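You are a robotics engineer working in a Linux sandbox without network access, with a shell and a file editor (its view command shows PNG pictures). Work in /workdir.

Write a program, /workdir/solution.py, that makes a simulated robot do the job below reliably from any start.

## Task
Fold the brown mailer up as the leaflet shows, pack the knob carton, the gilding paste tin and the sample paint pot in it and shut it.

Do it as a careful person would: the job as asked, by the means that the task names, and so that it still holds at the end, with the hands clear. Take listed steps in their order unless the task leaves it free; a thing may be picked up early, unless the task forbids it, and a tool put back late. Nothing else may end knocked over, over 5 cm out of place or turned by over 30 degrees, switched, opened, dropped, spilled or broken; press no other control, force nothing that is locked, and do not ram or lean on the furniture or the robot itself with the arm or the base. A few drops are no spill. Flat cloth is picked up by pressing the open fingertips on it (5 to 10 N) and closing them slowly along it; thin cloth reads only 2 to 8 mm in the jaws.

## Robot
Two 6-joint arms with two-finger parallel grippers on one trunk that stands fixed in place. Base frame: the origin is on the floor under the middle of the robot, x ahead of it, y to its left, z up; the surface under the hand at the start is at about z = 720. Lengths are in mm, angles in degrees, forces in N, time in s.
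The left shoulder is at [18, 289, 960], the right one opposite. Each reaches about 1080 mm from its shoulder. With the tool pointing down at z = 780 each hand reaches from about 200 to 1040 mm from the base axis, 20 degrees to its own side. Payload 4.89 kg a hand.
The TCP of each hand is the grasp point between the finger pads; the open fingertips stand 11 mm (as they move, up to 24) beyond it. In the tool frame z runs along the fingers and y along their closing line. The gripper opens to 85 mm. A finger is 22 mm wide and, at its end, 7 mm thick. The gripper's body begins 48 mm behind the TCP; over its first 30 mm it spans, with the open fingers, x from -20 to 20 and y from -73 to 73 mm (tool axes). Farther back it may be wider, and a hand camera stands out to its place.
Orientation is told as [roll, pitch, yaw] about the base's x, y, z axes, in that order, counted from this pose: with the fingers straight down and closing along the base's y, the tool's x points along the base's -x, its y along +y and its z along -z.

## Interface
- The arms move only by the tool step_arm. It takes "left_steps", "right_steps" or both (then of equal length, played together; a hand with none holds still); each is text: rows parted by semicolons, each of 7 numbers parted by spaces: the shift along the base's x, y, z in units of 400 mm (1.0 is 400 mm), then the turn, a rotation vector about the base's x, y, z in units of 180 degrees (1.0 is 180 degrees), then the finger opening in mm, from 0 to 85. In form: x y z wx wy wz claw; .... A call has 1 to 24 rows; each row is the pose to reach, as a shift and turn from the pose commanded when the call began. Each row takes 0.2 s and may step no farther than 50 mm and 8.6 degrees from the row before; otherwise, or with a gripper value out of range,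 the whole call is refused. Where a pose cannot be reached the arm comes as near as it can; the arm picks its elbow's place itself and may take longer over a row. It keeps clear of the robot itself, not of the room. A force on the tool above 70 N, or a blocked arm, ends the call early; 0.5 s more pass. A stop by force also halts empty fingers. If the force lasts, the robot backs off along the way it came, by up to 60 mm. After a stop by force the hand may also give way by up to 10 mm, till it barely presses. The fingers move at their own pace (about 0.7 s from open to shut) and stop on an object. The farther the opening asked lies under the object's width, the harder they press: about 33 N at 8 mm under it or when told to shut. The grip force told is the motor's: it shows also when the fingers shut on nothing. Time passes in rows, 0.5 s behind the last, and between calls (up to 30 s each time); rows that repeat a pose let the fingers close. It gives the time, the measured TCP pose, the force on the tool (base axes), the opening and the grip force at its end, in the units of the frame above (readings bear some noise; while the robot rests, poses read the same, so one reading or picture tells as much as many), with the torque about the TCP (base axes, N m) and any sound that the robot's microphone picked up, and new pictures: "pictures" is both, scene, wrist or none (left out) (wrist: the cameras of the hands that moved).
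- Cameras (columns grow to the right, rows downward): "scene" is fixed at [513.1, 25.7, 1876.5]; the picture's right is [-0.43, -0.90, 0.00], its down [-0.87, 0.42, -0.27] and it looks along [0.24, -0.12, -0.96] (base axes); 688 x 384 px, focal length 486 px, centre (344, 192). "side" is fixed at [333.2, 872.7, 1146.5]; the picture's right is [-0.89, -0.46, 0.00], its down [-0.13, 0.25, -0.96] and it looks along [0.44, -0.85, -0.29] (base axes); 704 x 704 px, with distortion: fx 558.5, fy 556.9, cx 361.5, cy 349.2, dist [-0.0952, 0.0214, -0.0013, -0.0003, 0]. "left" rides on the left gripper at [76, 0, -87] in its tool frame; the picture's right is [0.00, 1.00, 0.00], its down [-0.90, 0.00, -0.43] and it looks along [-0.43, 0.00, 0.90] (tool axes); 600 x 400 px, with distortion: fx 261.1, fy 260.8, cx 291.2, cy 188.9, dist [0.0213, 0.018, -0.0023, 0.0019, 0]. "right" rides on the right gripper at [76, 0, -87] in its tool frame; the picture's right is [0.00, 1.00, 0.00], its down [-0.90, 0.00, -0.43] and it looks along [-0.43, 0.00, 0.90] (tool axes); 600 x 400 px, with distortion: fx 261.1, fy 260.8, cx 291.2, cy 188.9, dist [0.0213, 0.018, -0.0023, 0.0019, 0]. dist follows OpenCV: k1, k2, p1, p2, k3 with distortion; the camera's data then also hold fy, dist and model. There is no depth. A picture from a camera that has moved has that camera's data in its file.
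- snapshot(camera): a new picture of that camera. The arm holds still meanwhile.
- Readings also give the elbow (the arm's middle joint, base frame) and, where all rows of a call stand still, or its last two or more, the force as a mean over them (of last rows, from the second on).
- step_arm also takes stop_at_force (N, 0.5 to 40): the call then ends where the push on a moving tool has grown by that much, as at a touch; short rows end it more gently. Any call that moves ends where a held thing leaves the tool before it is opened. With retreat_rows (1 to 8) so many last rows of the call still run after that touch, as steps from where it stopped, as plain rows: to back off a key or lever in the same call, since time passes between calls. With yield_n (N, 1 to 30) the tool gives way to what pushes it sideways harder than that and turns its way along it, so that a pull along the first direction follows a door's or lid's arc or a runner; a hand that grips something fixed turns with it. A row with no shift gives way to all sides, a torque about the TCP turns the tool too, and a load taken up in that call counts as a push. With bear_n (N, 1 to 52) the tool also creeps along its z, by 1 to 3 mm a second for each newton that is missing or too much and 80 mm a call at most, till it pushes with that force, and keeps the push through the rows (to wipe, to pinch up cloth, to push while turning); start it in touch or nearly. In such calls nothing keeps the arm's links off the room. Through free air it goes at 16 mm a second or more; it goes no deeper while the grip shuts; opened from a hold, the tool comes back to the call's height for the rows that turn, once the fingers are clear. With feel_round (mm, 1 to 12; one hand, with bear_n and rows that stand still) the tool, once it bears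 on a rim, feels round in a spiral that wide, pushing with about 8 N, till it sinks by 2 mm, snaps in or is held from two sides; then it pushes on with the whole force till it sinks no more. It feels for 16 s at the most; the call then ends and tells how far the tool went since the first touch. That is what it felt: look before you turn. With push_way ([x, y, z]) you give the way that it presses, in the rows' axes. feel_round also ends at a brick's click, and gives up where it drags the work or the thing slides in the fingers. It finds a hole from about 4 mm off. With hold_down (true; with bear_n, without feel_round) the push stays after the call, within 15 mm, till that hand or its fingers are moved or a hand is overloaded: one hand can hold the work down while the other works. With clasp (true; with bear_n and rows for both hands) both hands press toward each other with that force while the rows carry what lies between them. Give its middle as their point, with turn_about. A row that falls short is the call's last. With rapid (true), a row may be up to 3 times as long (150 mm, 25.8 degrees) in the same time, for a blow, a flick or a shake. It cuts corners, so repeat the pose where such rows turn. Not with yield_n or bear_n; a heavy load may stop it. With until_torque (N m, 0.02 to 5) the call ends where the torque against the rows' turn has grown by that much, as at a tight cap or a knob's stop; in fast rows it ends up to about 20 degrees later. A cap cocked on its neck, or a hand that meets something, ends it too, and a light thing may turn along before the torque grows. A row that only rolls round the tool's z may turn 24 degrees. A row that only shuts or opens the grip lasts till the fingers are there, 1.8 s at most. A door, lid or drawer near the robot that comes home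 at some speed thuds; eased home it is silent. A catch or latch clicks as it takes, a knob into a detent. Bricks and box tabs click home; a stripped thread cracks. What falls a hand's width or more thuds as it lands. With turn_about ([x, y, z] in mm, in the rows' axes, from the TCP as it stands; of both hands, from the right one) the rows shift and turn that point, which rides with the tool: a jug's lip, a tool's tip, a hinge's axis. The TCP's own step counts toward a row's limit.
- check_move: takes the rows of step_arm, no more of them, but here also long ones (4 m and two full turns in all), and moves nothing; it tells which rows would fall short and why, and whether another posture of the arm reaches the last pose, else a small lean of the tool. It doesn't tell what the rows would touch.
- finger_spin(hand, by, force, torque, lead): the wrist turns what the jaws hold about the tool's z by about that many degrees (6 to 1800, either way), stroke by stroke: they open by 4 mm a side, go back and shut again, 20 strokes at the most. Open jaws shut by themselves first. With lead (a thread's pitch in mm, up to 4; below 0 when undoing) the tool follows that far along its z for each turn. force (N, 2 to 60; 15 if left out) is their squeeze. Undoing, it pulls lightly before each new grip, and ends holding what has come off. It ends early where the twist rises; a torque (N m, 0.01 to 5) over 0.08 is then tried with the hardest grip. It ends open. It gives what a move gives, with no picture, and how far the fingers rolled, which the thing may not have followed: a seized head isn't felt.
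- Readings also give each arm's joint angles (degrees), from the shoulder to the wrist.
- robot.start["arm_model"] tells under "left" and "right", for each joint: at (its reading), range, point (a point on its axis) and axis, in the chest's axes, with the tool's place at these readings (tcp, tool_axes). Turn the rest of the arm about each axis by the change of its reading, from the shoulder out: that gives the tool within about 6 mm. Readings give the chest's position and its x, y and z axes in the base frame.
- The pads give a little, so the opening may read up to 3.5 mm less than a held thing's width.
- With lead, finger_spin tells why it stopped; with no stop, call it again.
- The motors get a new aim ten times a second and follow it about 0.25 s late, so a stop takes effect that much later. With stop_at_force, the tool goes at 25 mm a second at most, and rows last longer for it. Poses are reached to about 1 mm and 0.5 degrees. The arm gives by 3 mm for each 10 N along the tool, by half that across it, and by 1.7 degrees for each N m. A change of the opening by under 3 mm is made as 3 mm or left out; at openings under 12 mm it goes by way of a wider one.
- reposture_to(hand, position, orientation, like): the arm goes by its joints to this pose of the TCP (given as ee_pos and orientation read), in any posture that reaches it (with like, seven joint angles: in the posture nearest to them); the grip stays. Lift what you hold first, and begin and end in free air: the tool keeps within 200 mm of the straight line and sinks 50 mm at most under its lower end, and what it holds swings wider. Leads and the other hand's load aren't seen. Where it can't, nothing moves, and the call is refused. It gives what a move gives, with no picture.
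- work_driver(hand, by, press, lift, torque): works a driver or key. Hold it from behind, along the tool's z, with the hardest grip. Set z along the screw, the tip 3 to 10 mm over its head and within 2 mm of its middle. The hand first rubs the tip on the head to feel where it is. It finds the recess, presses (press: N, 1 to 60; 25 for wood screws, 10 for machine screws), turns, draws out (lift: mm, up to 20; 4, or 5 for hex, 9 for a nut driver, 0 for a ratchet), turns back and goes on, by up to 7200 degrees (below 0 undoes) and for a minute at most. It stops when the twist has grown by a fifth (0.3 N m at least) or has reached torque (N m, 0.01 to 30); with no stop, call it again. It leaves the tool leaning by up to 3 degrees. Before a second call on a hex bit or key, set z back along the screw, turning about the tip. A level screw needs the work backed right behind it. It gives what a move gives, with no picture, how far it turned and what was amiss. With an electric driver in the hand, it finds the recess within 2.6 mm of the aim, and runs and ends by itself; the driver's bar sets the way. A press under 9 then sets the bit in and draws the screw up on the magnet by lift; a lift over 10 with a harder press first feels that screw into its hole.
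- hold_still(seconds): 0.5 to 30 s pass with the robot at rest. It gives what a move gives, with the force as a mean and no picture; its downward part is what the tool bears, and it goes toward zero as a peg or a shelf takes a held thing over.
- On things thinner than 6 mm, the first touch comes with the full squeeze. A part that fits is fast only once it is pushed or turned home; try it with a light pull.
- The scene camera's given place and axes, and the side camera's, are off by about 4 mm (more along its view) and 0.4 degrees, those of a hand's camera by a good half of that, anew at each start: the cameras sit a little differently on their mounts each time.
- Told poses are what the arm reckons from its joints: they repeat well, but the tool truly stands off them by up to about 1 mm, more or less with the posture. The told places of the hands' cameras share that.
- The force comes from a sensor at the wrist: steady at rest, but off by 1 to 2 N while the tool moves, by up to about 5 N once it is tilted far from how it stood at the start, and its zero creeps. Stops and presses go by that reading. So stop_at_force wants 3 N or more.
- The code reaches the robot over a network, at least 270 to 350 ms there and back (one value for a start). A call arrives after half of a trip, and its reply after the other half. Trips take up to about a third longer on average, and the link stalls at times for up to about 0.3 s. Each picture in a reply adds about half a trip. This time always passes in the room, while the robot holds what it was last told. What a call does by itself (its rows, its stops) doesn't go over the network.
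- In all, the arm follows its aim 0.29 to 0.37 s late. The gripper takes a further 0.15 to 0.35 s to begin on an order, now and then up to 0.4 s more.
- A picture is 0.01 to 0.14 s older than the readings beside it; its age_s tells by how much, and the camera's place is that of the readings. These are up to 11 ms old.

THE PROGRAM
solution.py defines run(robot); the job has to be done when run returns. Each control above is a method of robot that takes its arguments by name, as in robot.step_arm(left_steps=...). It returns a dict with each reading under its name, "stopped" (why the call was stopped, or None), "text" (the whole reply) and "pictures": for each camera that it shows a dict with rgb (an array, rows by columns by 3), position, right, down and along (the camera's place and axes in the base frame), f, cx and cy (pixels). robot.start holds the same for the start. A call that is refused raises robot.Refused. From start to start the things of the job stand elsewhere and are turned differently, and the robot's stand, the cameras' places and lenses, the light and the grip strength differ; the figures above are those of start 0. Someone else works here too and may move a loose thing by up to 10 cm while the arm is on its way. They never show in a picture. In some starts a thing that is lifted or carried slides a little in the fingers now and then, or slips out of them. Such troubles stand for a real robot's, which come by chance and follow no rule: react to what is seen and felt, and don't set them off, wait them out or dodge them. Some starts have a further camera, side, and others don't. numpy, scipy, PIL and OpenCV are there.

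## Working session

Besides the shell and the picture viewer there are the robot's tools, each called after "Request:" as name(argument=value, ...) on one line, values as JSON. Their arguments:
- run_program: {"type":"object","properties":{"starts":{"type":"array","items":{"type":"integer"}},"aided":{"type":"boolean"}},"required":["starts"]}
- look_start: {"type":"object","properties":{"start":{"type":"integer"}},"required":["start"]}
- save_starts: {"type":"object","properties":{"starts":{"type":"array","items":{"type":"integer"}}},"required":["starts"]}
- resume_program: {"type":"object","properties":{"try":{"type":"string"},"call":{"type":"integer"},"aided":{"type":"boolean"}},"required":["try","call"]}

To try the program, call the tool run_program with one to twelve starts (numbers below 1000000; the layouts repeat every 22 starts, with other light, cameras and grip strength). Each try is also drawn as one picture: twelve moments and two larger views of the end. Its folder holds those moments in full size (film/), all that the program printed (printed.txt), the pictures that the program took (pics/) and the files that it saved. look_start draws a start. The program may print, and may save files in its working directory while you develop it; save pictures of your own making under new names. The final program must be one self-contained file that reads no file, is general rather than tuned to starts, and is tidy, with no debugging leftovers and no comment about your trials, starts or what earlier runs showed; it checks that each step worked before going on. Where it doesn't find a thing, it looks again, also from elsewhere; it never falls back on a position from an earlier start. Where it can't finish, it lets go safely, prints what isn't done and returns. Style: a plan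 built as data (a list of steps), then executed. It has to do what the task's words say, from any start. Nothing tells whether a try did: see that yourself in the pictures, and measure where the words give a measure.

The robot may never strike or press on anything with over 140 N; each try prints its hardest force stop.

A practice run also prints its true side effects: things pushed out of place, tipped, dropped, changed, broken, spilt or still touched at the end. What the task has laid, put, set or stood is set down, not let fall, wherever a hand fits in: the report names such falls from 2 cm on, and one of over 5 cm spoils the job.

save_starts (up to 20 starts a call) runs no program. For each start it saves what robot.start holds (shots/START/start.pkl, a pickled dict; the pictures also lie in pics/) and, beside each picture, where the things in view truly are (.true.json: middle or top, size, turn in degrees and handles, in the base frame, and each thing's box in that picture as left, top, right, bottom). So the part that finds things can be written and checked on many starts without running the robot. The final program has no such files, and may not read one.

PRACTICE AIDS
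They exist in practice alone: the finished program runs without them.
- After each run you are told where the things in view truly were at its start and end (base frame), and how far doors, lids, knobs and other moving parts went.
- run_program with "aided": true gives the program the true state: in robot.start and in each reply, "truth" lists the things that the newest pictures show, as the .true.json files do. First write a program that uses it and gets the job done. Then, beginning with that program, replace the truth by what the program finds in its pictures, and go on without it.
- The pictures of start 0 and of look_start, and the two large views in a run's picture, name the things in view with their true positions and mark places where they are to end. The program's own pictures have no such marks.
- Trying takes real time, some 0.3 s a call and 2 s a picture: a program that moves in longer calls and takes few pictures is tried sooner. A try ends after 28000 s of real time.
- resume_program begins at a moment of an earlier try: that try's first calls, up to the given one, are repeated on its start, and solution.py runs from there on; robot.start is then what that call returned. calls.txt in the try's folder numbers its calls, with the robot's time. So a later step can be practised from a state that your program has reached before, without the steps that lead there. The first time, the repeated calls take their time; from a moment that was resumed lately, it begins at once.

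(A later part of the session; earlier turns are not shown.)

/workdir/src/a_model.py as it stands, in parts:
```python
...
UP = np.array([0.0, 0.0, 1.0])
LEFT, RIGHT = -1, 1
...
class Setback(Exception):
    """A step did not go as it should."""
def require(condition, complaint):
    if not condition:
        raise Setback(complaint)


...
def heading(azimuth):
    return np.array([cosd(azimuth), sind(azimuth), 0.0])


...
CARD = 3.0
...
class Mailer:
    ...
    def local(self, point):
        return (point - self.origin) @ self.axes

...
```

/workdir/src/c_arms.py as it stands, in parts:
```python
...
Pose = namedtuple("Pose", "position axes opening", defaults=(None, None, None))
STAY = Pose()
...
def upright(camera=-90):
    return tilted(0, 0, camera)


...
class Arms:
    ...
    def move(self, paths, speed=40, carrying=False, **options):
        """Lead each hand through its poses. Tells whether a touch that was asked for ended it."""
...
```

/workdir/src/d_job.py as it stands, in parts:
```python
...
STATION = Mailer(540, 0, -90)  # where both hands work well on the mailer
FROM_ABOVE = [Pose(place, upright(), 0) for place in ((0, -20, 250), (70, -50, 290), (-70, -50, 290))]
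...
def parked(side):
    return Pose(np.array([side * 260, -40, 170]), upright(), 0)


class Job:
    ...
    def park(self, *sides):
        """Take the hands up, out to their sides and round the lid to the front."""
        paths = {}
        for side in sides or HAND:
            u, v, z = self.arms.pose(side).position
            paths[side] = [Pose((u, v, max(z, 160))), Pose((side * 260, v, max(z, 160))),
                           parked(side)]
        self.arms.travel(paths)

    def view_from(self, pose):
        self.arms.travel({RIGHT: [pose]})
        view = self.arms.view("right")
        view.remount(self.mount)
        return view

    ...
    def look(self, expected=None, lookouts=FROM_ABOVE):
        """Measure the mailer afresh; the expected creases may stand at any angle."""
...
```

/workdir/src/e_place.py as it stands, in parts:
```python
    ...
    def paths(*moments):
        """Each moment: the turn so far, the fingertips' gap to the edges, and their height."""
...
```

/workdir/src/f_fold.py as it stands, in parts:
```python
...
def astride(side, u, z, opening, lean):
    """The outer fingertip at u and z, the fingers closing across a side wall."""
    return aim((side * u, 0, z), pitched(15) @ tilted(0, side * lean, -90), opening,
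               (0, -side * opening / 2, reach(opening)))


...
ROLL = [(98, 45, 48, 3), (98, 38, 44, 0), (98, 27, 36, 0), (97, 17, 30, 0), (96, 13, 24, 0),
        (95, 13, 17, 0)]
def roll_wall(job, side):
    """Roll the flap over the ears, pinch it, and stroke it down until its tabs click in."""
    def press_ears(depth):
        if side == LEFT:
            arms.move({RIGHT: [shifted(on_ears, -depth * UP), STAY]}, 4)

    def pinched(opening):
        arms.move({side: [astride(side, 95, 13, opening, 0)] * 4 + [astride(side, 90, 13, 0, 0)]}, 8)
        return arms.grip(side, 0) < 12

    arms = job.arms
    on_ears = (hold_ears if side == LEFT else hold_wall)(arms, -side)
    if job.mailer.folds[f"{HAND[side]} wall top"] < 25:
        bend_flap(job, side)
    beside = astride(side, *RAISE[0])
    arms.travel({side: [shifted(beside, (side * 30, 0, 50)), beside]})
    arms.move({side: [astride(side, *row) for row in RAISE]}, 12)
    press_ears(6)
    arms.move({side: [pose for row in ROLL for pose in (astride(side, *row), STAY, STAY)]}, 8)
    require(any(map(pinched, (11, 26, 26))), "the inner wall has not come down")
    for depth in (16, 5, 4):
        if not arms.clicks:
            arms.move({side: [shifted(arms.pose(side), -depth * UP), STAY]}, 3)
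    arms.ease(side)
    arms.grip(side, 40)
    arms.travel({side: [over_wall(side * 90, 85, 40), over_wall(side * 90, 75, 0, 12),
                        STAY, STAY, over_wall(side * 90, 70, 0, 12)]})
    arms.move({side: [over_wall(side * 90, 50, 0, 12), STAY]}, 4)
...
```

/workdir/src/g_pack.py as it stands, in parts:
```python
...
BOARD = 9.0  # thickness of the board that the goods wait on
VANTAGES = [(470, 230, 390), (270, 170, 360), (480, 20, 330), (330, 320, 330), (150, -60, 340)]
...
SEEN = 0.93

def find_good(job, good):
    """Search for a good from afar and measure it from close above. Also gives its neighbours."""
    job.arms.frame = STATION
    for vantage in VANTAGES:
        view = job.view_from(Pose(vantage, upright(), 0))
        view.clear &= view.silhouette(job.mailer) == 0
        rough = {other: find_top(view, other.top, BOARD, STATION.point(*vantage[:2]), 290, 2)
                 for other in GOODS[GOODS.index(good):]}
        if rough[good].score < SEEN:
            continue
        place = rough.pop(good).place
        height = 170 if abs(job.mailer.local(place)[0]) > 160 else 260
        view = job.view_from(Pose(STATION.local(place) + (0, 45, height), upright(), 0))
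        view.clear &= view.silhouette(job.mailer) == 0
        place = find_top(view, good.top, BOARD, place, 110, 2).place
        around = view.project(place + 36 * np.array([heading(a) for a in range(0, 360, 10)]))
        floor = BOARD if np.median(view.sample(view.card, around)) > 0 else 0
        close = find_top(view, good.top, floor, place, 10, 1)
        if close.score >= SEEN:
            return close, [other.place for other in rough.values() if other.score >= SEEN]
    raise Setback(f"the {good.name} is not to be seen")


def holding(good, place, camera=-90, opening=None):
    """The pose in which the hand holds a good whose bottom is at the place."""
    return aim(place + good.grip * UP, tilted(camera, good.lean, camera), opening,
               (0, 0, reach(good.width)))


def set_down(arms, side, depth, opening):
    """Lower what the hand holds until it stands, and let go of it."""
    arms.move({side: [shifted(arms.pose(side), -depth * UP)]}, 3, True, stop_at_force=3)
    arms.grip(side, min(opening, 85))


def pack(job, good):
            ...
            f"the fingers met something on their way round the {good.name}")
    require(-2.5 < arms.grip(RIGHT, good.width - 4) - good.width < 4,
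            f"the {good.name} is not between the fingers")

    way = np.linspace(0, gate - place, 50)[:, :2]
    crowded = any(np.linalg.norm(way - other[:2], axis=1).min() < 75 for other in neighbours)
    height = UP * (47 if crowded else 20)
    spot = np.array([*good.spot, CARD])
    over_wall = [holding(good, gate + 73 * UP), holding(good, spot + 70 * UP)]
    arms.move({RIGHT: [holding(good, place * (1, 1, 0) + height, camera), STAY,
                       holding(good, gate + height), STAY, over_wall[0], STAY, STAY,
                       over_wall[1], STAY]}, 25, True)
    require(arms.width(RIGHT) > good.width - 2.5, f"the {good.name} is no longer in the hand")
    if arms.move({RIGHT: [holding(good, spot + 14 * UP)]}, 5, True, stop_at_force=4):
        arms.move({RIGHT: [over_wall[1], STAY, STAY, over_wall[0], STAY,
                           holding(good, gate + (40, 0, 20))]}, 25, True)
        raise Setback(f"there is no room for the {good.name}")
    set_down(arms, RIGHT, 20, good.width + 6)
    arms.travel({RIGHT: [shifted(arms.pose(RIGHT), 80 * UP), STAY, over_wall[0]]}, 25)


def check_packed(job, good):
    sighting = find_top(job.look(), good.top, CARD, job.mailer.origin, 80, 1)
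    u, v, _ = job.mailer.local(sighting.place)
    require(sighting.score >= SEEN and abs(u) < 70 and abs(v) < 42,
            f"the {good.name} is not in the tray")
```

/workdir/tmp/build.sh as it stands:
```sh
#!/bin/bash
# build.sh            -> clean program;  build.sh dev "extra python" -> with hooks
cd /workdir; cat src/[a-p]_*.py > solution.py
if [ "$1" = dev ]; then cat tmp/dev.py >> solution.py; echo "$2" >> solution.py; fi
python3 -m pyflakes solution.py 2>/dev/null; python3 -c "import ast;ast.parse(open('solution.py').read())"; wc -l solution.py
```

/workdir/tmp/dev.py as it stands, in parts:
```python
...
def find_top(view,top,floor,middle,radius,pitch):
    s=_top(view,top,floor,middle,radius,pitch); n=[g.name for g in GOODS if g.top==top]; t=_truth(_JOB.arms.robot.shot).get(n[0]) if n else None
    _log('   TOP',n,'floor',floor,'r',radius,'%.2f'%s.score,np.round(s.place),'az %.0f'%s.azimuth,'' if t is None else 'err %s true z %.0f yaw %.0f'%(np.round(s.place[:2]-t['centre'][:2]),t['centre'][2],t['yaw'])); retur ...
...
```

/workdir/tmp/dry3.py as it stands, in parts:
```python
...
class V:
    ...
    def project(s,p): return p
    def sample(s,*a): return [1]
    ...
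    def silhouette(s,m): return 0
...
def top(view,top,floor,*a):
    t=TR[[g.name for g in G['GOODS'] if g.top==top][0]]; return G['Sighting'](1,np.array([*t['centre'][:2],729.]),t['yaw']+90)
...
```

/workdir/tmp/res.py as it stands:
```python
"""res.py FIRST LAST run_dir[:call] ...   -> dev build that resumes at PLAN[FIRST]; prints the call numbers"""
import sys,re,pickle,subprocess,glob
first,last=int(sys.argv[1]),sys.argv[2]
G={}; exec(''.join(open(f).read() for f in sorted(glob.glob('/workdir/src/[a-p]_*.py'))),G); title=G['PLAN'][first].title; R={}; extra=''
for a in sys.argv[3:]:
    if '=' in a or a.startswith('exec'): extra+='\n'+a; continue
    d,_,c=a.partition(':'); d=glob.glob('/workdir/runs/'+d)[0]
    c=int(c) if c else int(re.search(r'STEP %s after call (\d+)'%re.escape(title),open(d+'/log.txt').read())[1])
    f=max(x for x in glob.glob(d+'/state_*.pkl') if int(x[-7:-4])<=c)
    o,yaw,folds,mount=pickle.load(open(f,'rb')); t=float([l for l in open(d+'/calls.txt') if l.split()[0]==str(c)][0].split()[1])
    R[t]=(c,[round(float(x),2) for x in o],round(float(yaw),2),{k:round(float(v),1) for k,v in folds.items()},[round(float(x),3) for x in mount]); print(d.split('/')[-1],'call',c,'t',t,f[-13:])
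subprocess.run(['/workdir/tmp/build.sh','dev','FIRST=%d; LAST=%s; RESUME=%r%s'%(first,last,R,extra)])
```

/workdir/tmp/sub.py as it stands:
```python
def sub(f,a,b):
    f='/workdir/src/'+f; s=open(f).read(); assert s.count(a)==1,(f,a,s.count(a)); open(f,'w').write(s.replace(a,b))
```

```bash
cd /workdir; cat tmp/sub.py; python3 - <<'E'
import sys; sys.path.insert(0,'tmp')
from sub import sub
sub('f_fold.py','''    press_ears(6)
    arms.move({side: [pose for row in ROLL for pose in (astride(side, *row), STAY, STAY)]}, 8)
''','''    for depth, rows in ((0, ROLL[:4]), (7, ROLL[4:])):
        press_ears(depth)
        arms.move({side: [pose for row in rows for pose in (astride(side, *row), STAY, STAY)]}, 8)
''')
sub('f_fold.py','''    """Roll the flap over the ears, pinch it, and stroke it down until its tabs click in."""
''','''    """Roll the flap over the ears, pinch it, and stroke it down until its tabs click in.

    Front and back wall have to lean out a little while the flap swings down between them.
    """
''')
sub('d_job.py','''            paths[side] = [Pose((u, v, max(z, 160))), Pose((side * 260, v, max(z, 160))),
                           parked(side)]''','''            paths[side] = [Pose((u, v, max(z, 160))), Pose((side * 260, v, max(z, 160)), upright()),
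                           parked(side)]''')
sub('g_pack.py','''def find_good(job, good):
    """Search for a good from afar and measure it from close above. Also gives its neighbours."""
    job.arms.frame = STATION
    for vantage in VANTAGES:
        view = job.view_from(Pose(vantage, upright(), 0))
        view.clear &= view.silhouette(job.mailer) == 0
''','''def look_past_mailer(job, position):
    view = job.view_from(Pose(position, upright(), 0))
    view.clear &= view.silhouette(job.mailer) == 0
    return view


def measure_good(job, good, place):
    """See a good from close above; a second, slanting view gets round a gloss on its top."""
    height = 170 if abs(job.mailer.local(place)[0]) > 160 else 260
    for offset in (45, -10):
        view = look_past_mailer(job, STATION.local(place) + (0, offset, height))
        middle = find_top(view, good.top, BOARD, place, 110, 2).place
        around = view.project(middle + 36 * np.array([heading(a) for a in range(0, 360, 10)]))
        floor = BOARD if np.median(view.sample(view.card, around)) > 0 else 0
        sighting = find_top(view, good.top, floor, middle, 10, 1)
        if sighting.score >= SEEN:
            break
    return sighting


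def find_good(job, good):
    """Search for a good from afar, then measure it. Also gives the places of its neighbours."""
    job.arms.frame = STATION
    for vantage in VANTAGES:
        view = look_past_mailer(job, vantage)
''')
sub('g_pack.py','''        if rough[good].score < SEEN:
            continue
        place = rough.pop(good).place
        height = 170 if abs(job.mailer.local(place)[0]) > 160 else 260
        view = job.view_from(Pose(STATION.local(place) + (0, 45, height), upright(), 0))
        view.clear &= view.silhouette(job.mailer) == 0
        place = find_top(view, good.top, BOARD, place, 110, 2).place
        around = view.project(place + 36 * np.array([heading(a) for a in range(0, 360, 10)]))
        floor = BOARD if np.median(view.sample(view.card, around)) > 0 else 0
        close = find_top(view, good.top, floor, place, 10, 1)
        if close.score >= SEEN:
''','''        if rough[good].score < SEEN:
            continue
        close = measure_good(job, good, rough.pop(good).place)
        if close.score >= SEEN:
''')
sub('g_pack.py','holding(good, gate + 73 * UP), holding(good, spot + 70 * UP)','holding(good, gate + 82 * UP), holding(good, spot + 79 * UP)')
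sub('g_pack.py','spot + 14 * UP','spot + 17 * UP')
sub('g_pack.py','set_down(arms, RIGHT, 20, good.width + 6)','set_down(arms, RIGHT, 23, good.width + 6)')
sub('g_pack.py','''    sighting = find_top(job.look(), good.top, CARD, job.mailer.origin, 80, 1)
    u, v, _ = job.mailer.local(sighting.place)
    require(sighting.score >= SEEN and abs(u) < 70 and abs(v) < 42,
            f"the {good.name} is not in the tray")
''','''    for first in range(len(FROM_ABOVE)):
        view = job.look(lookouts=FROM_ABOVE[first:])
        sighting = find_top(view, good.top, CARD, job.mailer.origin, 80, 1)
        u, v, _ = job.mailer.local(sighting.place)
        if sighting.score >= SEEN and abs(u) < 70 and abs(v) < 42:
            return
    raise Setback(f"the {good.name} is not in the tray")
''')
E
cat > tmp/x1.py <<'E'
def AFTER(job): pass
E
python3 tmp/res.py 11 12 069_start130:219; timeout 500 python3 tmp/dry3.py 8 2>&1 | tail -30 | cut -c1-200
```

```text
def sub(f,a,b):
    f='/workdir/src/'+f; s=open(f).read(); assert s.count(a)==1,(f,a,s.count(a)); open(f,'w').write(s.replace(a,b))
1441 solution.py
069_start130 call 219 t 567.0 state_219.pkl
roll the left wall in t=5 n=2
!!! call 9 {'gap': 19}
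!!! call 18 {'left low': 714}
!!! call 19 {'left low': 709}
!!! call 20 {'left low': 705}
!!! call 21 {'left low': 705}
!!! call 22 {'left low': 706}
   travel 23 {(-1, 'low'): (-4, [-90, -6, 43], [-5, 28, 12]), (-1, 'liw'): (-6, [-90, -6, 43], [-8, 28, -22])}
roll the right wall in t=79 n=30
   travel 31 {(-1, 'liw'): (-7, [-90, -6, 47], [8, -44, -28])}
!!! call 44 {'right low': 714}
!!! call 45 {'right low': 709}
!!! call 46 {'right low': 705}
!!! call 47 {'right low': 705}
!!! call 48 {'right low': 706}
   travel 49 {(1, 'row'): (-4, [90, -6, 43], [-5, -28, 12]), (1, 'riw'): (-6, [90, -6, 43], [-8, -28, -22])}
pack the knob carton t=140 n=56
   travel 67 {(1, 'liw'): (-6, [-33, -12, 50], [8, 28, -22])}
Traceback (most recent call last):
  File "/workdir/tmp/dry3.py", line 35, in <module>
    print(step.title,'t=%.0f n=%d'%(m.t,m.n)); step.action(job); step.check(job)
                                                                 ~~~~~~~~~~^^^^^
  File "<string>", line 1154, in check_packed
Setback: the knob carton is not in the tray
```

```bash
cd /workdir; grep -n "find_top\|look" tmp/dry3.py | cut -c1-220; cp -r src tmp/src_077; tmp/build.sh dev "TRIES=4"
```

```text
5:def look(job,expected=None,lookouts=G['FROM_ABOVE']):
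6:    job.mailer=job.mailer.changed(folds=expected or {}); job.park(); job.arms.travel({1:[lookouts[0]]}); job.arms.travel({1:[G['parked'](1)]})
7:Job.look=look
18:G['find_top']=top
1441 solution.py
```

Request:
run_program(starts=[123,127,130,131,132,134], aided=true)

```text
start 123: the program ran to its end; ended at 788 s after 290 calls; force stops 0; side effects: none; picture: runs/077_start123/film.png
truly, at the start (base frame, mm): brown mailer middle [748.0, -110.0, 721.0], turned -109.0 degrees; knob carton middle [753.0, -454.0, 743.0], turned 171.0 degrees; brown mailer inside top [752.0, -111.0, 723.0], turned -109.0 degrees; gilding paste tin middle [739.0, -538.0, 739.0], turned 171.0 degrees; sample paint pot middle [726.0, -622.0, 745.0], turned 171.0 degrees; order board middle [739.0, -538.0, 724.0], turned 171.0 degrees; brown mailer front wall middle [668.0, -82.0, 721.0], turned to 0.0 degrees (shut 90.0, open 0.0); brown mailer left front ear middle [707.0, 26.0, 721.0], turned to -0.0 degrees (shut 90.0, open 0.0); brown mailer right front ear middle [631.0, -190.0, 721.0], turned to -0.0 degrees (shut 90.0, open 0.0); brown mailer left outer wall middle [789.0, 5.0, 721.0], turned to -0.0 degrees (shut 90.0, open 0.0); brown mailer left wall top middle [800.0, 36.0, 721.0], turned to 0.0 degrees (shut 90.0, open 0.0); brown mailer right outer wall middle [707.0, -226.0, 721.0], turned to -0.0 degrees (shut 90.0, open 0.0); brown mailer right inner wall middle [686.0, -286.0, 721.0], turned to 0.0 degrees (shut 90.0, open 0.0); brown mailer left inner wall middle [810.0, 66.0, 721.0], turned to 0.0 degrees (shut 90.0, open 0.0); brown mailer right wall top middle [697.0, -256.0, 721.0], turned to 0.0 degrees (shut 90.0, open 0.0);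 brown mailer back wall middle [829.0, -139.0, 721.0], turned to -0.0 degrees (shut 90.0, open 0.0)
truly, at the end (base frame, mm): brown mailer middle [541.0, 6.0, 721.0], turned -88.0 degrees; knob carton middle [532.0, 38.0, 737.0], turned 93.0 degrees; brown mailer inside top [545.0, 6.0, 723.0], turned -88.0 degrees; gilding paste tin middle [568.0, -19.0, 733.0], turned 92.0 degrees; sample paint pot middle [518.0, -26.0, 740.0], turned 172.0 degrees; brown mailer left wall top middle [538.0, 96.0, 780.0], turned to 88.6 degrees (shut 90.0, open 0.0); brown mailer right wall top middle [544.0, -84.0, 779.0], turned to 92.0 degrees (shut 90.0, open 0.0); brown mailer left outer wall middle [538.0, 99.0, 751.0], turned to 89.5 degrees (shut 90.0, open 0.0); brown mailer left front ear middle [506.0, 95.0, 749.0], turned to 89.5 degrees (shut 90.0, open 0.0); brown mailer right outer wall middle [545.0, -88.0, 751.0], turned to 89.5 degrees (shut 90.0, open 0.0); brown mailer right front ear middle [512.0, -85.0, 749.0], turned to 89.5 degrees (shut 90.0, open 0.0); brown mailer left inner wall middle [538.0, 92.0, 751.0], turned to 90.7 degrees (shut 90.0, open 0.0); brown mailer right inner wall middle [544.0, -81.0, 751.0], turned to 87.3 degrees (shut 90.0, open 0.0); brown mailer left back ear middle [569.0, 97.0, 749.0], turned to 89.5 degrees (shut 90.0, open 0.0); brown mailer left lid wing middle [539.0, 83.0, 756.0], turned to 103.3 degrees (shut 90.0, open 0.0); brown mailer right lid wing middle [545.0, -72.0, 756.0], turned to 101.8 degrees (shut 90.0, open 0.0)
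truly, parts that move: brown mailer front wall turns from 90 (shut) to 0 (open) degrees: 0 at the start, 0 to 132.2 on the way, 89.3 at the end; brown mailer left front ear turns from 90 (shut) to 0 (open) degrees: -0 at the start, -0 to 162.3 on the way, 89.5 at the end; brown mailer right front ear turns from 90 (shut) to 0 (open) degrees: -0 at the start, -0 to 165.2 on the way, 89.5 at the end; brown mailer left outer wall turns from 90 (shut) to 0 (open) degrees: -0 at the start, -0.1 to 90.5 on the way, 89.5 at the end; brown mailer left wall top turns from 90 (shut) to 0 (open) degrees: 0 at the start, -0.2 to 98 on the way, 88.6 at the end; brown mailer right outer wall turns from 90 (shut) to 0 (open) degrees: -0 at the start, -0 to 92.5 on the way, 89.5 at the end; brown mailer right inner wall turns from 90 (shut) to 0 (open) degrees: 0 at the start, 0 to 108.3 on the way, 87.3 at the end; brown mailer left inner wall turns from 90 (shut) to 0 (open) degrees: 0 at the start, 0 to 110.5 on the way, 90.7 at the end
lay the blank square
fold the front wall up
start the back wall's crease
fold the back wall up
fold the right ears in
fold the left ears in
raise the right flap
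raise the left flap
roll the left wall in
roll the right wall in
pack the knob carton
pack the gilding paste tin
pack the sample paint pot
fold the lid's wings and tuck
shut the lid
The mailer is folded, packed and shut.
sim 788 real 1626 calls 290

start 127: the program ran to its end; ended at 786 s after 298 calls; force stops 0; side effects: none; picture: runs/077_start127/film.png
truly, at the start (base frame, mm): brown mailer middle [704.0, -192.0, 721.0], turned -4.0 degrees; knob carton middle [735.0, -437.0, 743.0], turned -180.0 degrees; brown mailer inside top [705.0, -188.0, 723.0], turned -4.0 degrees; gilding paste tin middle [736.0, -522.0, 739.0], turned -180.0 degrees; sample paint pot middle [736.0, -607.0, 745.0], turned -180.0 degrees; brown mailer left back ear middle [595.0, -100.0, 721.0], turned to 0.0 degrees (shut 90.0, open 0.0); brown mailer left lid wing middle [612.0, -15.0, 721.0], turned to 0.0 degrees (shut 90.0, open 0.0); brown mailer left wall top middle [550.0, -182.0, 721.0], turned to 0.0 degrees (shut 90.0, open 0.0); brown mailer left inner wall middle [518.0, -180.0, 721.0], turned to 0.0 degrees (shut 90.0, open 0.0); brown mailer left outer wall middle [582.0, -184.0, 721.0], turned to -0.0 degrees (shut 90.0, open 0.0); brown mailer back wall middle [710.0, -106.0, 721.0], turned to -0.0 degrees (shut 90.0, open 0.0); brown mailer lid middle [715.0, -22.0, 721.0], turned to -0.0 degrees (shut 90.0, open 0.0); brown mailer left front ear middle [585.0, -269.0, 721.0], turned to -0.0 degrees (shut 90.0, open 0.0); brown mailer tuck flap middle [720.0, 58.0, 721.0], turned to -0.0 degrees (shut 90.0, open 0.0); brown mailer front wall middle [699.0, -277.0, 721.0], turned to 0.0 degrees (shut 90.0, open 0.0); order board middle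 [736.0, -522.0, 724.0], turned -180.0 degrees
truly, at the end (base frame, mm): brown mailer middle [541.0, 1.0, 721.0], turned -91.0 degrees; knob carton middle [533.0, 34.0, 737.0], turned 89.0 degrees; brown mailer inside top [545.0, 1.0, 723.0], turned -91.0 degrees; gilding paste tin middle [567.0, -27.0, 733.0], turned 90.0 degrees; sample paint pot middle [519.0, -29.0, 740.0], turned 179.0 degrees; brown mailer left wall top middle [542.0, 91.0, 780.0], turned to 89.9 degrees (shut 90.0, open 0.0); brown mailer right wall top middle [539.0, -89.0, 779.0], turned to 92.3 degrees (shut 90.0, open 0.0); brown mailer left outer wall middle [542.0, 94.0, 751.0], turned to 89.5 degrees (shut 90.0, open 0.0); brown mailer left front ear middle [510.0, 91.0, 749.0], turned to 89.5 degrees (shut 90.0, open 0.0); brown mailer right outer wall middle [539.0, -93.0, 751.0], turned to 89.5 degrees (shut 90.0, open 0.0); brown mailer right front ear middle [507.0, -89.0, 749.0], turned to 89.5 degrees (shut 90.0, open 0.0); brown mailer left inner wall middle [542.0, 87.0, 751.0], turned to 89.4 degrees (shut 90.0, open 0.0); brown mailer right inner wall middle [539.0, -86.0, 751.0], turned to 86.9 degrees (shut 90.0, open 0.0); brown mailer left lid wing middle [542.0, 78.0, 756.0], turned to 103.2 degrees (shut 90.0, open 0.0); brown mailer left back ear middle [573.0, 90.0, 749.0], turned to 89.5 degrees (shut 90.0, open 0.0); brown mailer right lid wing middle [540.0, -77.0, 756.0], turned to 101.7 degrees (shut 90.0, open 0.0)
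truly, parts that move: brown mailer left back ear turns from 90 (shut) to 0 (open) degrees: 0 at the start, -1.4 to 161.5 on the way, 89.5 at the end; brown mailer left lid wing turns from 90 (shut) to 0 (open) degrees: 0 at the start, -3 to 172 on the way, 103.2 at the end; brown mailer left wall top turns from 90 (shut) to 0 (open) degrees: 0 at the start, -3.8 to 97.7 on the way, 89.9 at the end; brown mailer left inner wall turns from 90 (shut) to 0 (open) degrees: 0 at the start, -1.5 to 110.7 on the way, 89.4 at the end; brown mailer left outer wall turns from 90 (shut) to 0 (open) degrees: -0 at the start, -0.1 to 97.8 on the way, 89.5 at the end; brown mailer back wall turns from 90 (shut) to 0 (open) degrees: -0 at the start, -0 to 92.4 on the way, 90.9 at the end; brown mailer lid turns from 90 (shut) to 0 (open) degrees: -0 at the start, -2.6 to 91.5 on the way, 91.5 at the end; brown mailer left front ear turns from 90 (shut) to 0 (open) degrees: -0 at the start, -0 to 163.7 on the way, 89.5 at the end
lay the blank square
fold the front wall up
start the back wall's crease
fold the back wall up
fold the right ears in
fold the left ears in
raise the right flap
raise the left flap
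roll the left wall in
roll the right wall in
pack the knob carton
pack the gilding paste tin
pack the sample paint pot
fold the lid's wings and tuck
shut the lid
The mailer is folded, packed and shut.
sim 786 real 1699 calls 298

start 130: the program ran to its end; ended at 612 s after 244 calls; force stops 1, the hardest at 92 N; side effects: none; picture: runs/077_start130/film.png
truly, at the start (base frame, mm): brown mailer middle [760.0, -118.0, 721.0], turned -158.0 degrees; knob carton middle [660.0, -438.0, 743.0], turned -113.0 degrees; brown mailer inside top [762.0, -122.0, 723.0], turned -158.0 degrees; gilding paste tin middle [738.0, -471.0, 739.0], turned -113.0 degrees; sample paint pot middle [816.0, -504.0, 745.0], turned -113.0 degrees; brown mailer front wall middle [729.0, -39.0, 721.0], turned to 0.0 degrees (shut 90.0, open 0.0); brown mailer right front ear middle [622.0, -83.0, 721.0], turned to -0.0 degrees (shut 90.0, open 0.0); brown mailer left front ear middle [836.0, 2.0, 721.0], turned to -0.0 degrees (shut 90.0, open 0.0); brown mailer right outer wall middle [646.0, -164.0, 721.0], turned to -0.0 degrees (shut 90.0, open 0.0); brown mailer right wall top middle [616.0, -176.0, 721.0], turned to 0.0 degrees (shut 90.0, open 0.0); brown mailer left outer wall middle [874.0, -73.0, 721.0], turned to -0.0 degrees (shut 90.0, open 0.0); brown mailer right inner wall middle [587.0, -187.0, 721.0], turned to 0.0 degrees (shut 90.0, open 0.0); brown mailer left wall top middle [904.0, -61.0, 721.0], turned to 0.0 degrees (shut 90.0, open 0.0); brown mailer left inner wall middle [934.0, -50.0, 721.0], turned to 0.0 degrees (shut 90.0, open 0.0); brown mailer back wall middle [792.0, -198.0, 721.0], turned to -0.0 degrees (shut 90.0,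 open 0.0); brown mailer right back ear middle [684.0, -239.0, 721.0], turned to 0.0 degrees (shut 90.0, open 0.0)
truly, at the end (base frame, mm): brown mailer middle [538.0, -1.0, 721.0], turned -90.0 degrees; knob carton middle [660.0, -438.0, 743.0], turned -113.0 degrees; brown mailer inside top [542.0, -1.0, 723.0], turned -90.0 degrees; gilding paste tin middle [738.0, -471.0, 739.0], turned -113.0 degrees; sample paint pot middle [816.0, -504.0, 745.0], turned -113.0 degrees; brown mailer right inner wall middle [538.0, -155.0, 791.0], turned to 18.8 degrees (shut 90.0, open 0.0); brown mailer left lid wing middle [609.0, 102.0, 834.0], turned to 0.3 degrees (shut 90.0, open 0.0); brown mailer right lid wing middle [610.0, -105.0, 834.0], turned to -1.4 degrees (shut 90.0, open 0.0); brown mailer right wall top middle [538.0, -139.0, 764.0], turned to 0.2 degrees (shut 90.0, open 0.0); brown mailer left wall top middle [538.0, 89.0, 781.0], turned to 73.4 degrees (shut 90.0, open 0.0); brown mailer right outer wall middle [538.0, -116.0, 742.0], turned to 43.5 degrees (shut 90.0, open 0.0); brown mailer right front ear middle [503.0, -93.0, 752.0], turned to 84.9 degrees (shut 90.0, open 0.0); brown mailer left front ear middle [503.0, 89.0, 752.0], turned to 89.6 degrees (shut 90.0, open 0.0); brown mailer left outer wall middle [538.0, 92.0, 751.0], turned to 89.7 degrees (shut 90.0, open 0.0); brown mailer left inner wall middle [538.0, 85.0, 753.0], turned to 105.6 degrees (shut 90.0, open 0.0); brown mailer left back ear middle [573.0, 89.0, 752.0], turned to 89.5 degrees (shut 90.0, open 0.0)
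truly, parts that move: brown mailer front wall turns from 90 (shut) to 0 (open) degrees: 0 at the start, 0 to 131.5 on the way, 82.6 at the end; brown mailer right front ear turns from 90 (shut) to 0 (open) degrees: -0 at the start, -0 to 165 on the way, 84.9 at the end; brown mailer left front ear turns from 90 (shut) to 0 (open) degrees: -0 at the start, -0 to 164.3 on the way, 89.6 at the end; brown mailer right outer wall turns from 90 (shut) to 0 (open) degrees: -0 at the start, -0 to 92.3 on the way, 43.5 at the end; brown mailer right wall top turns from 90 (shut) to 0 (open) degrees: 0 at the start, -0.8 to 7.1 on the way, 0.2 at the end; brown mailer left outer wall turns from 90 (shut) to 0 (open) degrees: -0 at the start, -0.1 to 93.2 on the way, 89.7 at the end; brown mailer right inner wall turns from 90 (shut) to 0 (open) degrees: 0 at the start, 0 to 48.6 on the way, 18.8 at the end; brown mailer left wall top turns from 90 (shut) to 0 (open) degrees: 0 at the start, -1.2 to 97.7 on the way, 73.4 at the end
lay the blank square
fold the front wall up
start the back wall's crease
fold the back wall up
fold the right ears in
fold the left ears in
raise the right flap
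raise the left flap
roll the left wall in
  check failed: not folded far enough: left outer wall, front wall, back wall
roll the left wall in
  check failed: not folded far enough: left outer wall, front wall, back wall
roll the left wall in
  check failed: the tabs have not clicked in
roll the left wall in
  setback: a hand was stopped: stopped in row 13 (right hand): the force on the tool passed its limit at 92 N (the readings are from after the stop); the commanded pose is now the measured one
  check failed: the tabs have not clicked in
Giving up (4 tries did not do it). Not done: roll the left wall in; roll the right wall in; pack the knob carton; pack the gilding paste tin; pack the sample paint pot; fold the lid's wings and tuck; shut the lid.
sim 612 real 1208 calls 244

start 131: the program ran to its end; ended at 800 s after 296 calls; force stops 0; side effects: none; picture: runs/077_start131/film.png
truly, at the start (base frame, mm): brown mailer middle [765.0, -80.0, 721.0], turned -143.0 degrees; knob carton middle [721.0, -390.0, 743.0], turned -144.0 degrees; brown mailer inside top [768.0, -83.0, 723.0], turned -143.0 degrees; gilding paste tin middle [771.0, -459.0, 739.0], turned -144.0 degrees; sample paint pot middle [821.0, -528.0, 745.0], turned -144.0 degrees; brown mailer right front ear middle [623.0, -81.0, 721.0], turned to -0.0 degrees (shut 90.0, open 0.0); brown mailer front wall middle [715.0, -12.0, 721.0], turned to 0.0 degrees (shut 90.0, open 0.0); order board middle [771.0, -459.0, 724.0], turned -144.0 degrees; brown mailer right outer wall middle [667.0, -153.0, 721.0], turned to -0.0 degrees (shut 90.0, open 0.0); brown mailer right wall top middle [641.0, -172.0, 721.0], turned to 0.0 degrees (shut 90.0, open 0.0); brown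 mailer right inner wall middle [615.0, -191.0, 721.0], turned to 0.0 degrees (shut 90.0, open 0.0); brown mailer left front ear middle [808.0, 56.0, 721.0], turned to -0.0 degrees (shut 90.0, open 0.0); brown mailer right back ear middle [723.0, -216.0, 721.0], turned to 0.0 degrees (shut 90.0, open 0.0)
truly, at the end (base frame, mm): brown mailer middle [541.0, 26.0, 721.0], turned -89.0 degrees; knob carton middle [532.0, 60.0, 737.0], turned -90.0 degrees; brown mailer inside top [545.0, 26.0, 723.0], turned -89.0 degrees; gilding paste tin middle [567.0, 0.0, 733.0], turned -89.0 degrees; sample paint pot middle [518.0, -5.0, 740.0], turned -144.0 degrees; brown mailer left wall top middle [540.0, 116.0, 779.0], turned to 91.0 degrees (shut 90.0, open 0.0); brown mailer right wall top middle [542.0, -64.0, 779.0], turned to 92.0 degrees (shut 90.0, open 0.0); brown mailer left outer wall middle [540.0, 119.0, 751.0], turned to 89.5 degrees (shut 90.0, open 0.0); brown mailer left front ear middle [508.0, 116.0, 749.0], turned to 89.5 degrees (shut 90.0, open 0.0); brown mailer right front ear middle [510.0, -65.0, 749.0], turned to 89.5 degrees (shut 90.0, open 0.0); brown mailer right outer wall middle [542.0, -68.0, 751.0], turned to 89.5 degrees (shut 90.0, open 0.0); brown mailer left inner wall middle [540.0, 112.0, 751.0], turned to 88.3 degrees (shut 90.0, open 0.0); brown mailer right inner wall middle [542.0, -61.0, 751.0], turned to 87.2 degrees (shut 90.0, open 0.0); brown mailer left lid wing middle [540.0, 103.0, 756.0], turned to 103.3 degrees (shut 90.0, open 0.0); brown mailer left back ear middle [571.0, 116.0, 749.0], turned to 89.5 degrees (shut 90.0, open 0.0); brown mailer right lid wing middle [542.0, -52.0, 756.0], turned to 101.8 degrees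 (shut 90.0, open 0.0)
truly, parts that move: brown mailer right front ear turns from 90 (shut) to 0 (open) degrees: -0 at the start, -0 to 164.9 on the way, 89.5 at the end; brown mailer front wall turns from 90 (shut) to 0 (open) degrees: 0 at the start, 0 to 131.8 on the way, 89.3 at the end; brown mailer right outer wall turns from 90 (shut) to 0 (open) degrees: -0 at the start, -0 to 94 on the way, 89.5 at the end; brown mailer right wall top turns from 90 (shut) to 0 (open) degrees: 0 at the start, -1.8 to 98.2 on the way, 92 at the end; brown mailer right inner wall turns from 90 (shut) to 0 (open) degrees: 0 at the start, 0 to 108.6 on the way, 87.2 at the end; brown mailer left front ear turns from 90 (shut) to 0 (open) degrees: -0 at the start, -0 to 163.1 on the way, 89.5 at the end; brown mailer right back ear turns from 90 (shut) to 0 (open) degrees: 0 at the start, -0.1 to 162.5 on the way, 89.5 at the end; brown mailer back wall turns from 90 (shut) to 0 (open) degrees: -0 at the start, -0 to 92.4 on the way, 90.9 at the end
lay the blank square
fold the front wall up
start the back wall's crease
fold the back wall up
fold the right ears in
fold the left ears in
raise the right flap
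raise the left flap
roll the left wall in
roll the right wall in
pack the knob carton
pack the gilding paste tin
pack the sample paint pot
fold the lid's wings and tuck
shut the lid
The mailer is folded, packed and shut.
sim 800 real 2522 calls 296

start 132: the program ran to its end; ended at 811 s after 307 calls; force stops 0; side effects: none; picture: runs/077_start132/film.png
truly, at the start (base frame, mm): brown mailer middle [739.0, -103.0, 721.0], turned -107.0 degrees; knob carton middle [803.0, -414.0, 743.0], turned 97.0 degrees; brown mailer inside top [743.0, -104.0, 723.0], turned -107.0 degrees; gilding paste tin middle [719.0, -425.0, 739.0], turned 97.0 degrees; sample paint pot middle [635.0, -436.0, 745.0], turned 97.0 degrees; brown mailer left front ear middle [693.0, 32.0, 721.0], turned to -0.0 degrees (shut 90.0, open 0.0); brown mailer front wall middle [658.0, -78.0, 721.0], turned to 0.0 degrees (shut 90.0, open 0.0); brown mailer left outer wall middle [776.0, 14.0, 721.0], turned to -0.0 degrees (shut 90.0, open 0.0); brown mailer left wall top middle [785.0, 45.0, 721.0], turned to 0.0 degrees (shut 90.0, open 0.0); brown mailer left inner wall middle [795.0, 75.0, 721.0], turned to 0.0 degrees (shut 90.0, open 0.0); brown mailer right front ear middle [624.0, -187.0, 721.0], turned to -0.0 degrees (shut 90.0, open 0.0); brown mailer left back ear middle [854.0, -19.0, 721.0], turned to 0.0 degrees (shut 90.0, open 0.0); brown mailer back wall middle [821.0, -129.0, 721.0], turned to -0.0 degrees (shut 90.0, open 0.0); brown mailer right outer wall middle [702.0, -220.0, 721.0], turned to -0.0 degrees (shut 90.0, open 0.0); brown mailer right wall top middle [692.0, -251.0, 721.0], turned to 0.0 degrees (shut 90.0, open 0.0); order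 board middle [719.0, -425.0, 724.0], turned 97.0 degrees
truly, at the end (base frame, mm): brown mailer middle [545.0, -1.0, 721.0], turned -92.0 degrees; knob carton middle [536.0, 32.0, 737.0], turned 88.0 degrees; brown mailer inside top [549.0, -1.0, 723.0], turned -92.0 degrees; gilding paste tin middle [571.0, -29.0, 733.0], turned 89.0 degrees; sample paint pot middle [522.0, -31.0, 740.0], turned 94.0 degrees; brown mailer left wall top middle [548.0, 89.0, 780.0], turned to 89.2 degrees (shut 90.0, open 0.0); brown mailer right wall top middle [543.0, -91.0, 779.0], turned to 92.1 degrees (shut 90.0, open 0.0); brown mailer left outer wall middle [548.0, 92.0, 751.0], turned to 89.5 degrees (shut 90.0, open 0.0); brown mailer left front ear middle [516.0, 90.0, 749.0], turned to 89.5 degrees (shut 90.0, open 0.0); brown mailer right outer wall middle [542.0, -95.0, 751.0], turned to 89.5 degrees (shut 90.0, open 0.0); brown mailer right front ear middle [511.0, -90.0, 749.0], turned to 89.5 degrees (shut 90.0, open 0.0); brown mailer left inner wall middle [548.0, 85.0, 751.0], turned to 90.1 degrees (shut 90.0, open 0.0); brown mailer right inner wall middle [543.0, -87.0, 751.0], turned to 87.2 degrees (shut 90.0, open 0.0); brown mailer left lid wing middle [548.0, 76.0, 756.0], turned to 103.2 degrees (shut 90.0, open 0.0); brown mailer left back ear middle [579.0, 88.0, 749.0], turned to 89.5 degrees (shut 90.0, open 0.0); brown mailer right back ear middle [574.0, -92.0, 749.0], turned to 89.5 degrees (shut 90.0, open 0.0)
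truly, parts that move: brown mailer left front ear turns from 90 (shut) to 0 (open) degrees: -0 at the start, -0 to 164.1 on the way, 89.5 at the end; brown mailer front wall turns from 90 (shut) to 0 (open) degrees: 0 at the start, 0 to 133.3 on the way, 89.3 at the end; brown mailer left outer wall turns from 90 (shut) to 0 (open) degrees: -0 at the start, -0.1 to 94.3 on the way, 89.5 at the end; brown mailer left wall top turns from 90 (shut) to 0 (open) degrees: 0 at the start, -2.1 to 96.1 on the way, 89.2 at the end; brown mailer left inner wall turns from 90 (shut) to 0 (open) degrees: 0 at the start, 0 to 107.6 on the way, 90.1 at the end; brown mailer right front ear turns from 90 (shut) to 0 (open) degrees: -0 at the start, -0 to 163.6 on the way, 89.5 at the end; brown mailer left back ear turns from 90 (shut) to 0 (open) degrees: 0 at the start, -1.3 to 164.5 on the way, 89.5 at the end; brown mailer back wall turns from 90 (shut) to 0 (open) degrees: -0 at the start, -0 to 92.4 on the way, 90.9 at the end
lay the blank square
fold the front wall up
start the back wall's crease
fold the back wall up
fold the right ears in
fold the left ears in
raise the right flap
raise the left flap
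roll the left wall in
roll the right wall in
pack the knob carton
  setback: the fingers met something on their way round the knob carton
  check failed: the knob carton is not in the tray
pack the knob carton
pack the gilding paste tin
pack the sample paint pot
fold the lid's wings and tuck
shut the lid
The mailer is folded, packed and shut.
sim 811 real 1694 calls 307

start 134: the program ran to its end; ended at 861 s after 320 calls; force stops 0; side effects: none; picture: runs/077_start134/film.png
truly, at the start (base frame, mm): brown mailer middle [743.0, -99.0, 721.0], turned -105.0 degrees; knob carton middle [623.0, -421.0, 743.0], turned -82.0 degrees; brown mailer inside top [747.0, -100.0, 723.0], turned -105.0 degrees; gilding paste tin middle [707.0, -410.0, 739.0], turned -82.0 degrees; sample paint pot middle [791.0, -399.0, 745.0], turned -82.0 degrees; brown mailer left front ear middle [691.0, 33.0, 722.0], turned to -0.0 degrees (shut 90.0, open 0.0); brown mailer front wall middle [660.0, -77.0, 722.0], turned to 0.0 degrees (shut 90.0, open 0.0); brown mailer left outer wall middle [774.0, 19.0, 721.0], turned to -0.0 degrees (shut 90.0, open 0.0); brown mailer left wall top middle [783.0, 50.0, 721.0], turned to 0.0 degrees (shut 90.0, open 0.0); brown mailer left inner wall middle [791.0, 81.0, 721.0], turned to 0.0 degrees (shut 90.0, open 0.0); brown mailer right front ear middle [632.0, -189.0, 722.0], turned to 0.0 degrees (shut 90.0, open 0.0); brown mailer left back ear middle [854.0, -10.0, 722.0], turned to -0.0 degrees (shut 90.0, open 0.0); brown mailer back wall middle [826.0, -121.0, 722.0], turned to 0.2 degrees (shut 90.0, open 0.0); brown mailer right outer wall middle [711.0, -218.0, 721.0], turned to 0.0 degrees (shut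 90.0, open 0.0); brown mailer right wall top middle [703.0, -249.0, 722.0], turned to -0.0 degrees (shut 90.0, open 0.0); brown mailer right inner wall middle [695.0, -280.0, 722.0], turned to -0.0 degrees (shut 90.0, open 0.0)
truly, at the end (base frame, mm): brown mailer middle [523.0, 9.0, 721.0], turned -90.0 degrees; knob carton middle [514.0, 43.0, 737.0], turned -89.0 degrees; brown mailer inside top [527.0, 9.0, 723.0], turned -90.0 degrees; gilding paste tin middle [549.0, -17.0, 733.0], turned -90.0 degrees; sample paint pot middle [502.0, -23.0, 740.0], turned -83.0 degrees; brown mailer left wall top middle [523.0, 99.0, 780.0], turned to 89.1 degrees (shut 90.0, open 0.0); brown mailer right wall top middle [524.0, -81.0, 779.0], turned to 90.6 degrees (shut 90.0, open 0.0); brown mailer left outer wall middle [523.0, 103.0, 751.0], turned to 89.5 degrees (shut 90.0, open 0.0); brown mailer left front ear middle [491.0, 99.0, 749.0], turned to 89.5 degrees (shut 90.0, open 0.0); brown mailer right outer wall middle [524.0, -84.0, 751.0], turned to 89.5 degrees (shut 90.0, open 0.0); brown mailer right front ear middle [492.0, -81.0, 749.0], turned to 89.5 degrees (shut 90.0, open 0.0); brown mailer left inner wall middle [523.0, 95.0, 751.0], turned to 90.2 degrees (shut 90.0, open 0.0); brown mailer right inner wall middle [524.0, -77.0, 751.0], turned to 88.7 degrees (shut 90.0, open 0.0); brown mailer left lid wing middle [524.0, 86.0, 756.0], turned to 103.3 degrees (shut 90.0, open 0.0); brown mailer left back ear middle [554.0, 99.0, 749.0], turned to 89.5 degrees (shut 90.0, open 0.0); brown mailer right lid wing middle [524.0, -69.0, 756.0], turned to 101.9 degrees (shut 90.0, open 0.0)
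truly, parts that move: brown mailer left front ear turns from 90 (shut) to 0 (open) degrees: -0 at the start, -0 to 163.7 on the way, 89.5 at the end; brown mailer front wall turns from 90 (shut) to 0 (open) degrees: 0 at the start, 0 to 131.9 on the way, 89.3 at the end; brown mailer left outer wall turns from 90 (shut) to 0 (open) degrees: -0 at the start, -0.1 to 90.8 on the way, 89.5 at the end; brown mailer left wall top turns from 90 (shut) to 0 (open) degrees: 0 at the start, -0.1 to 97.8 on the way, 89.1 at the end; brown mailer left inner wall turns from 90 (shut) to 0 (open) degrees: 0 at the start, 0 to 110.7 on the way, 90.2 at the end; brown mailer right front ear turns from 90 (shut) to 0 (open) degrees: 0 at the start, 0 to 164.9 on the way, 89.5 at the end; brown mailer left back ear turns from 90 (shut) to 0 (open) degrees: -0 at the start, -1.4 to 163 on the way, 89.5 at the end; brown mailer back wall turns from 90 (shut) to 0 (open) degrees: 0.2 at the start, -0.1 to 92.4 on the way, 90.9 at the end
lay the blank square
fold the front wall up
start the back wall's crease
fold the back wall up
fold the right ears in
fold the left ears in
raise the right flap
raise the left flap
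roll the left wall in
  check failed: not folded far enough: left outer wall, front wall, back wall
roll the left wall in
roll the right wall in
pack the knob carton
pack the gilding paste tin
pack the sample paint pot
fold the lid's wings and tuck
shut the lid
The mailer is folded, packed and shut.
sim 861 real 2614 calls 320
```

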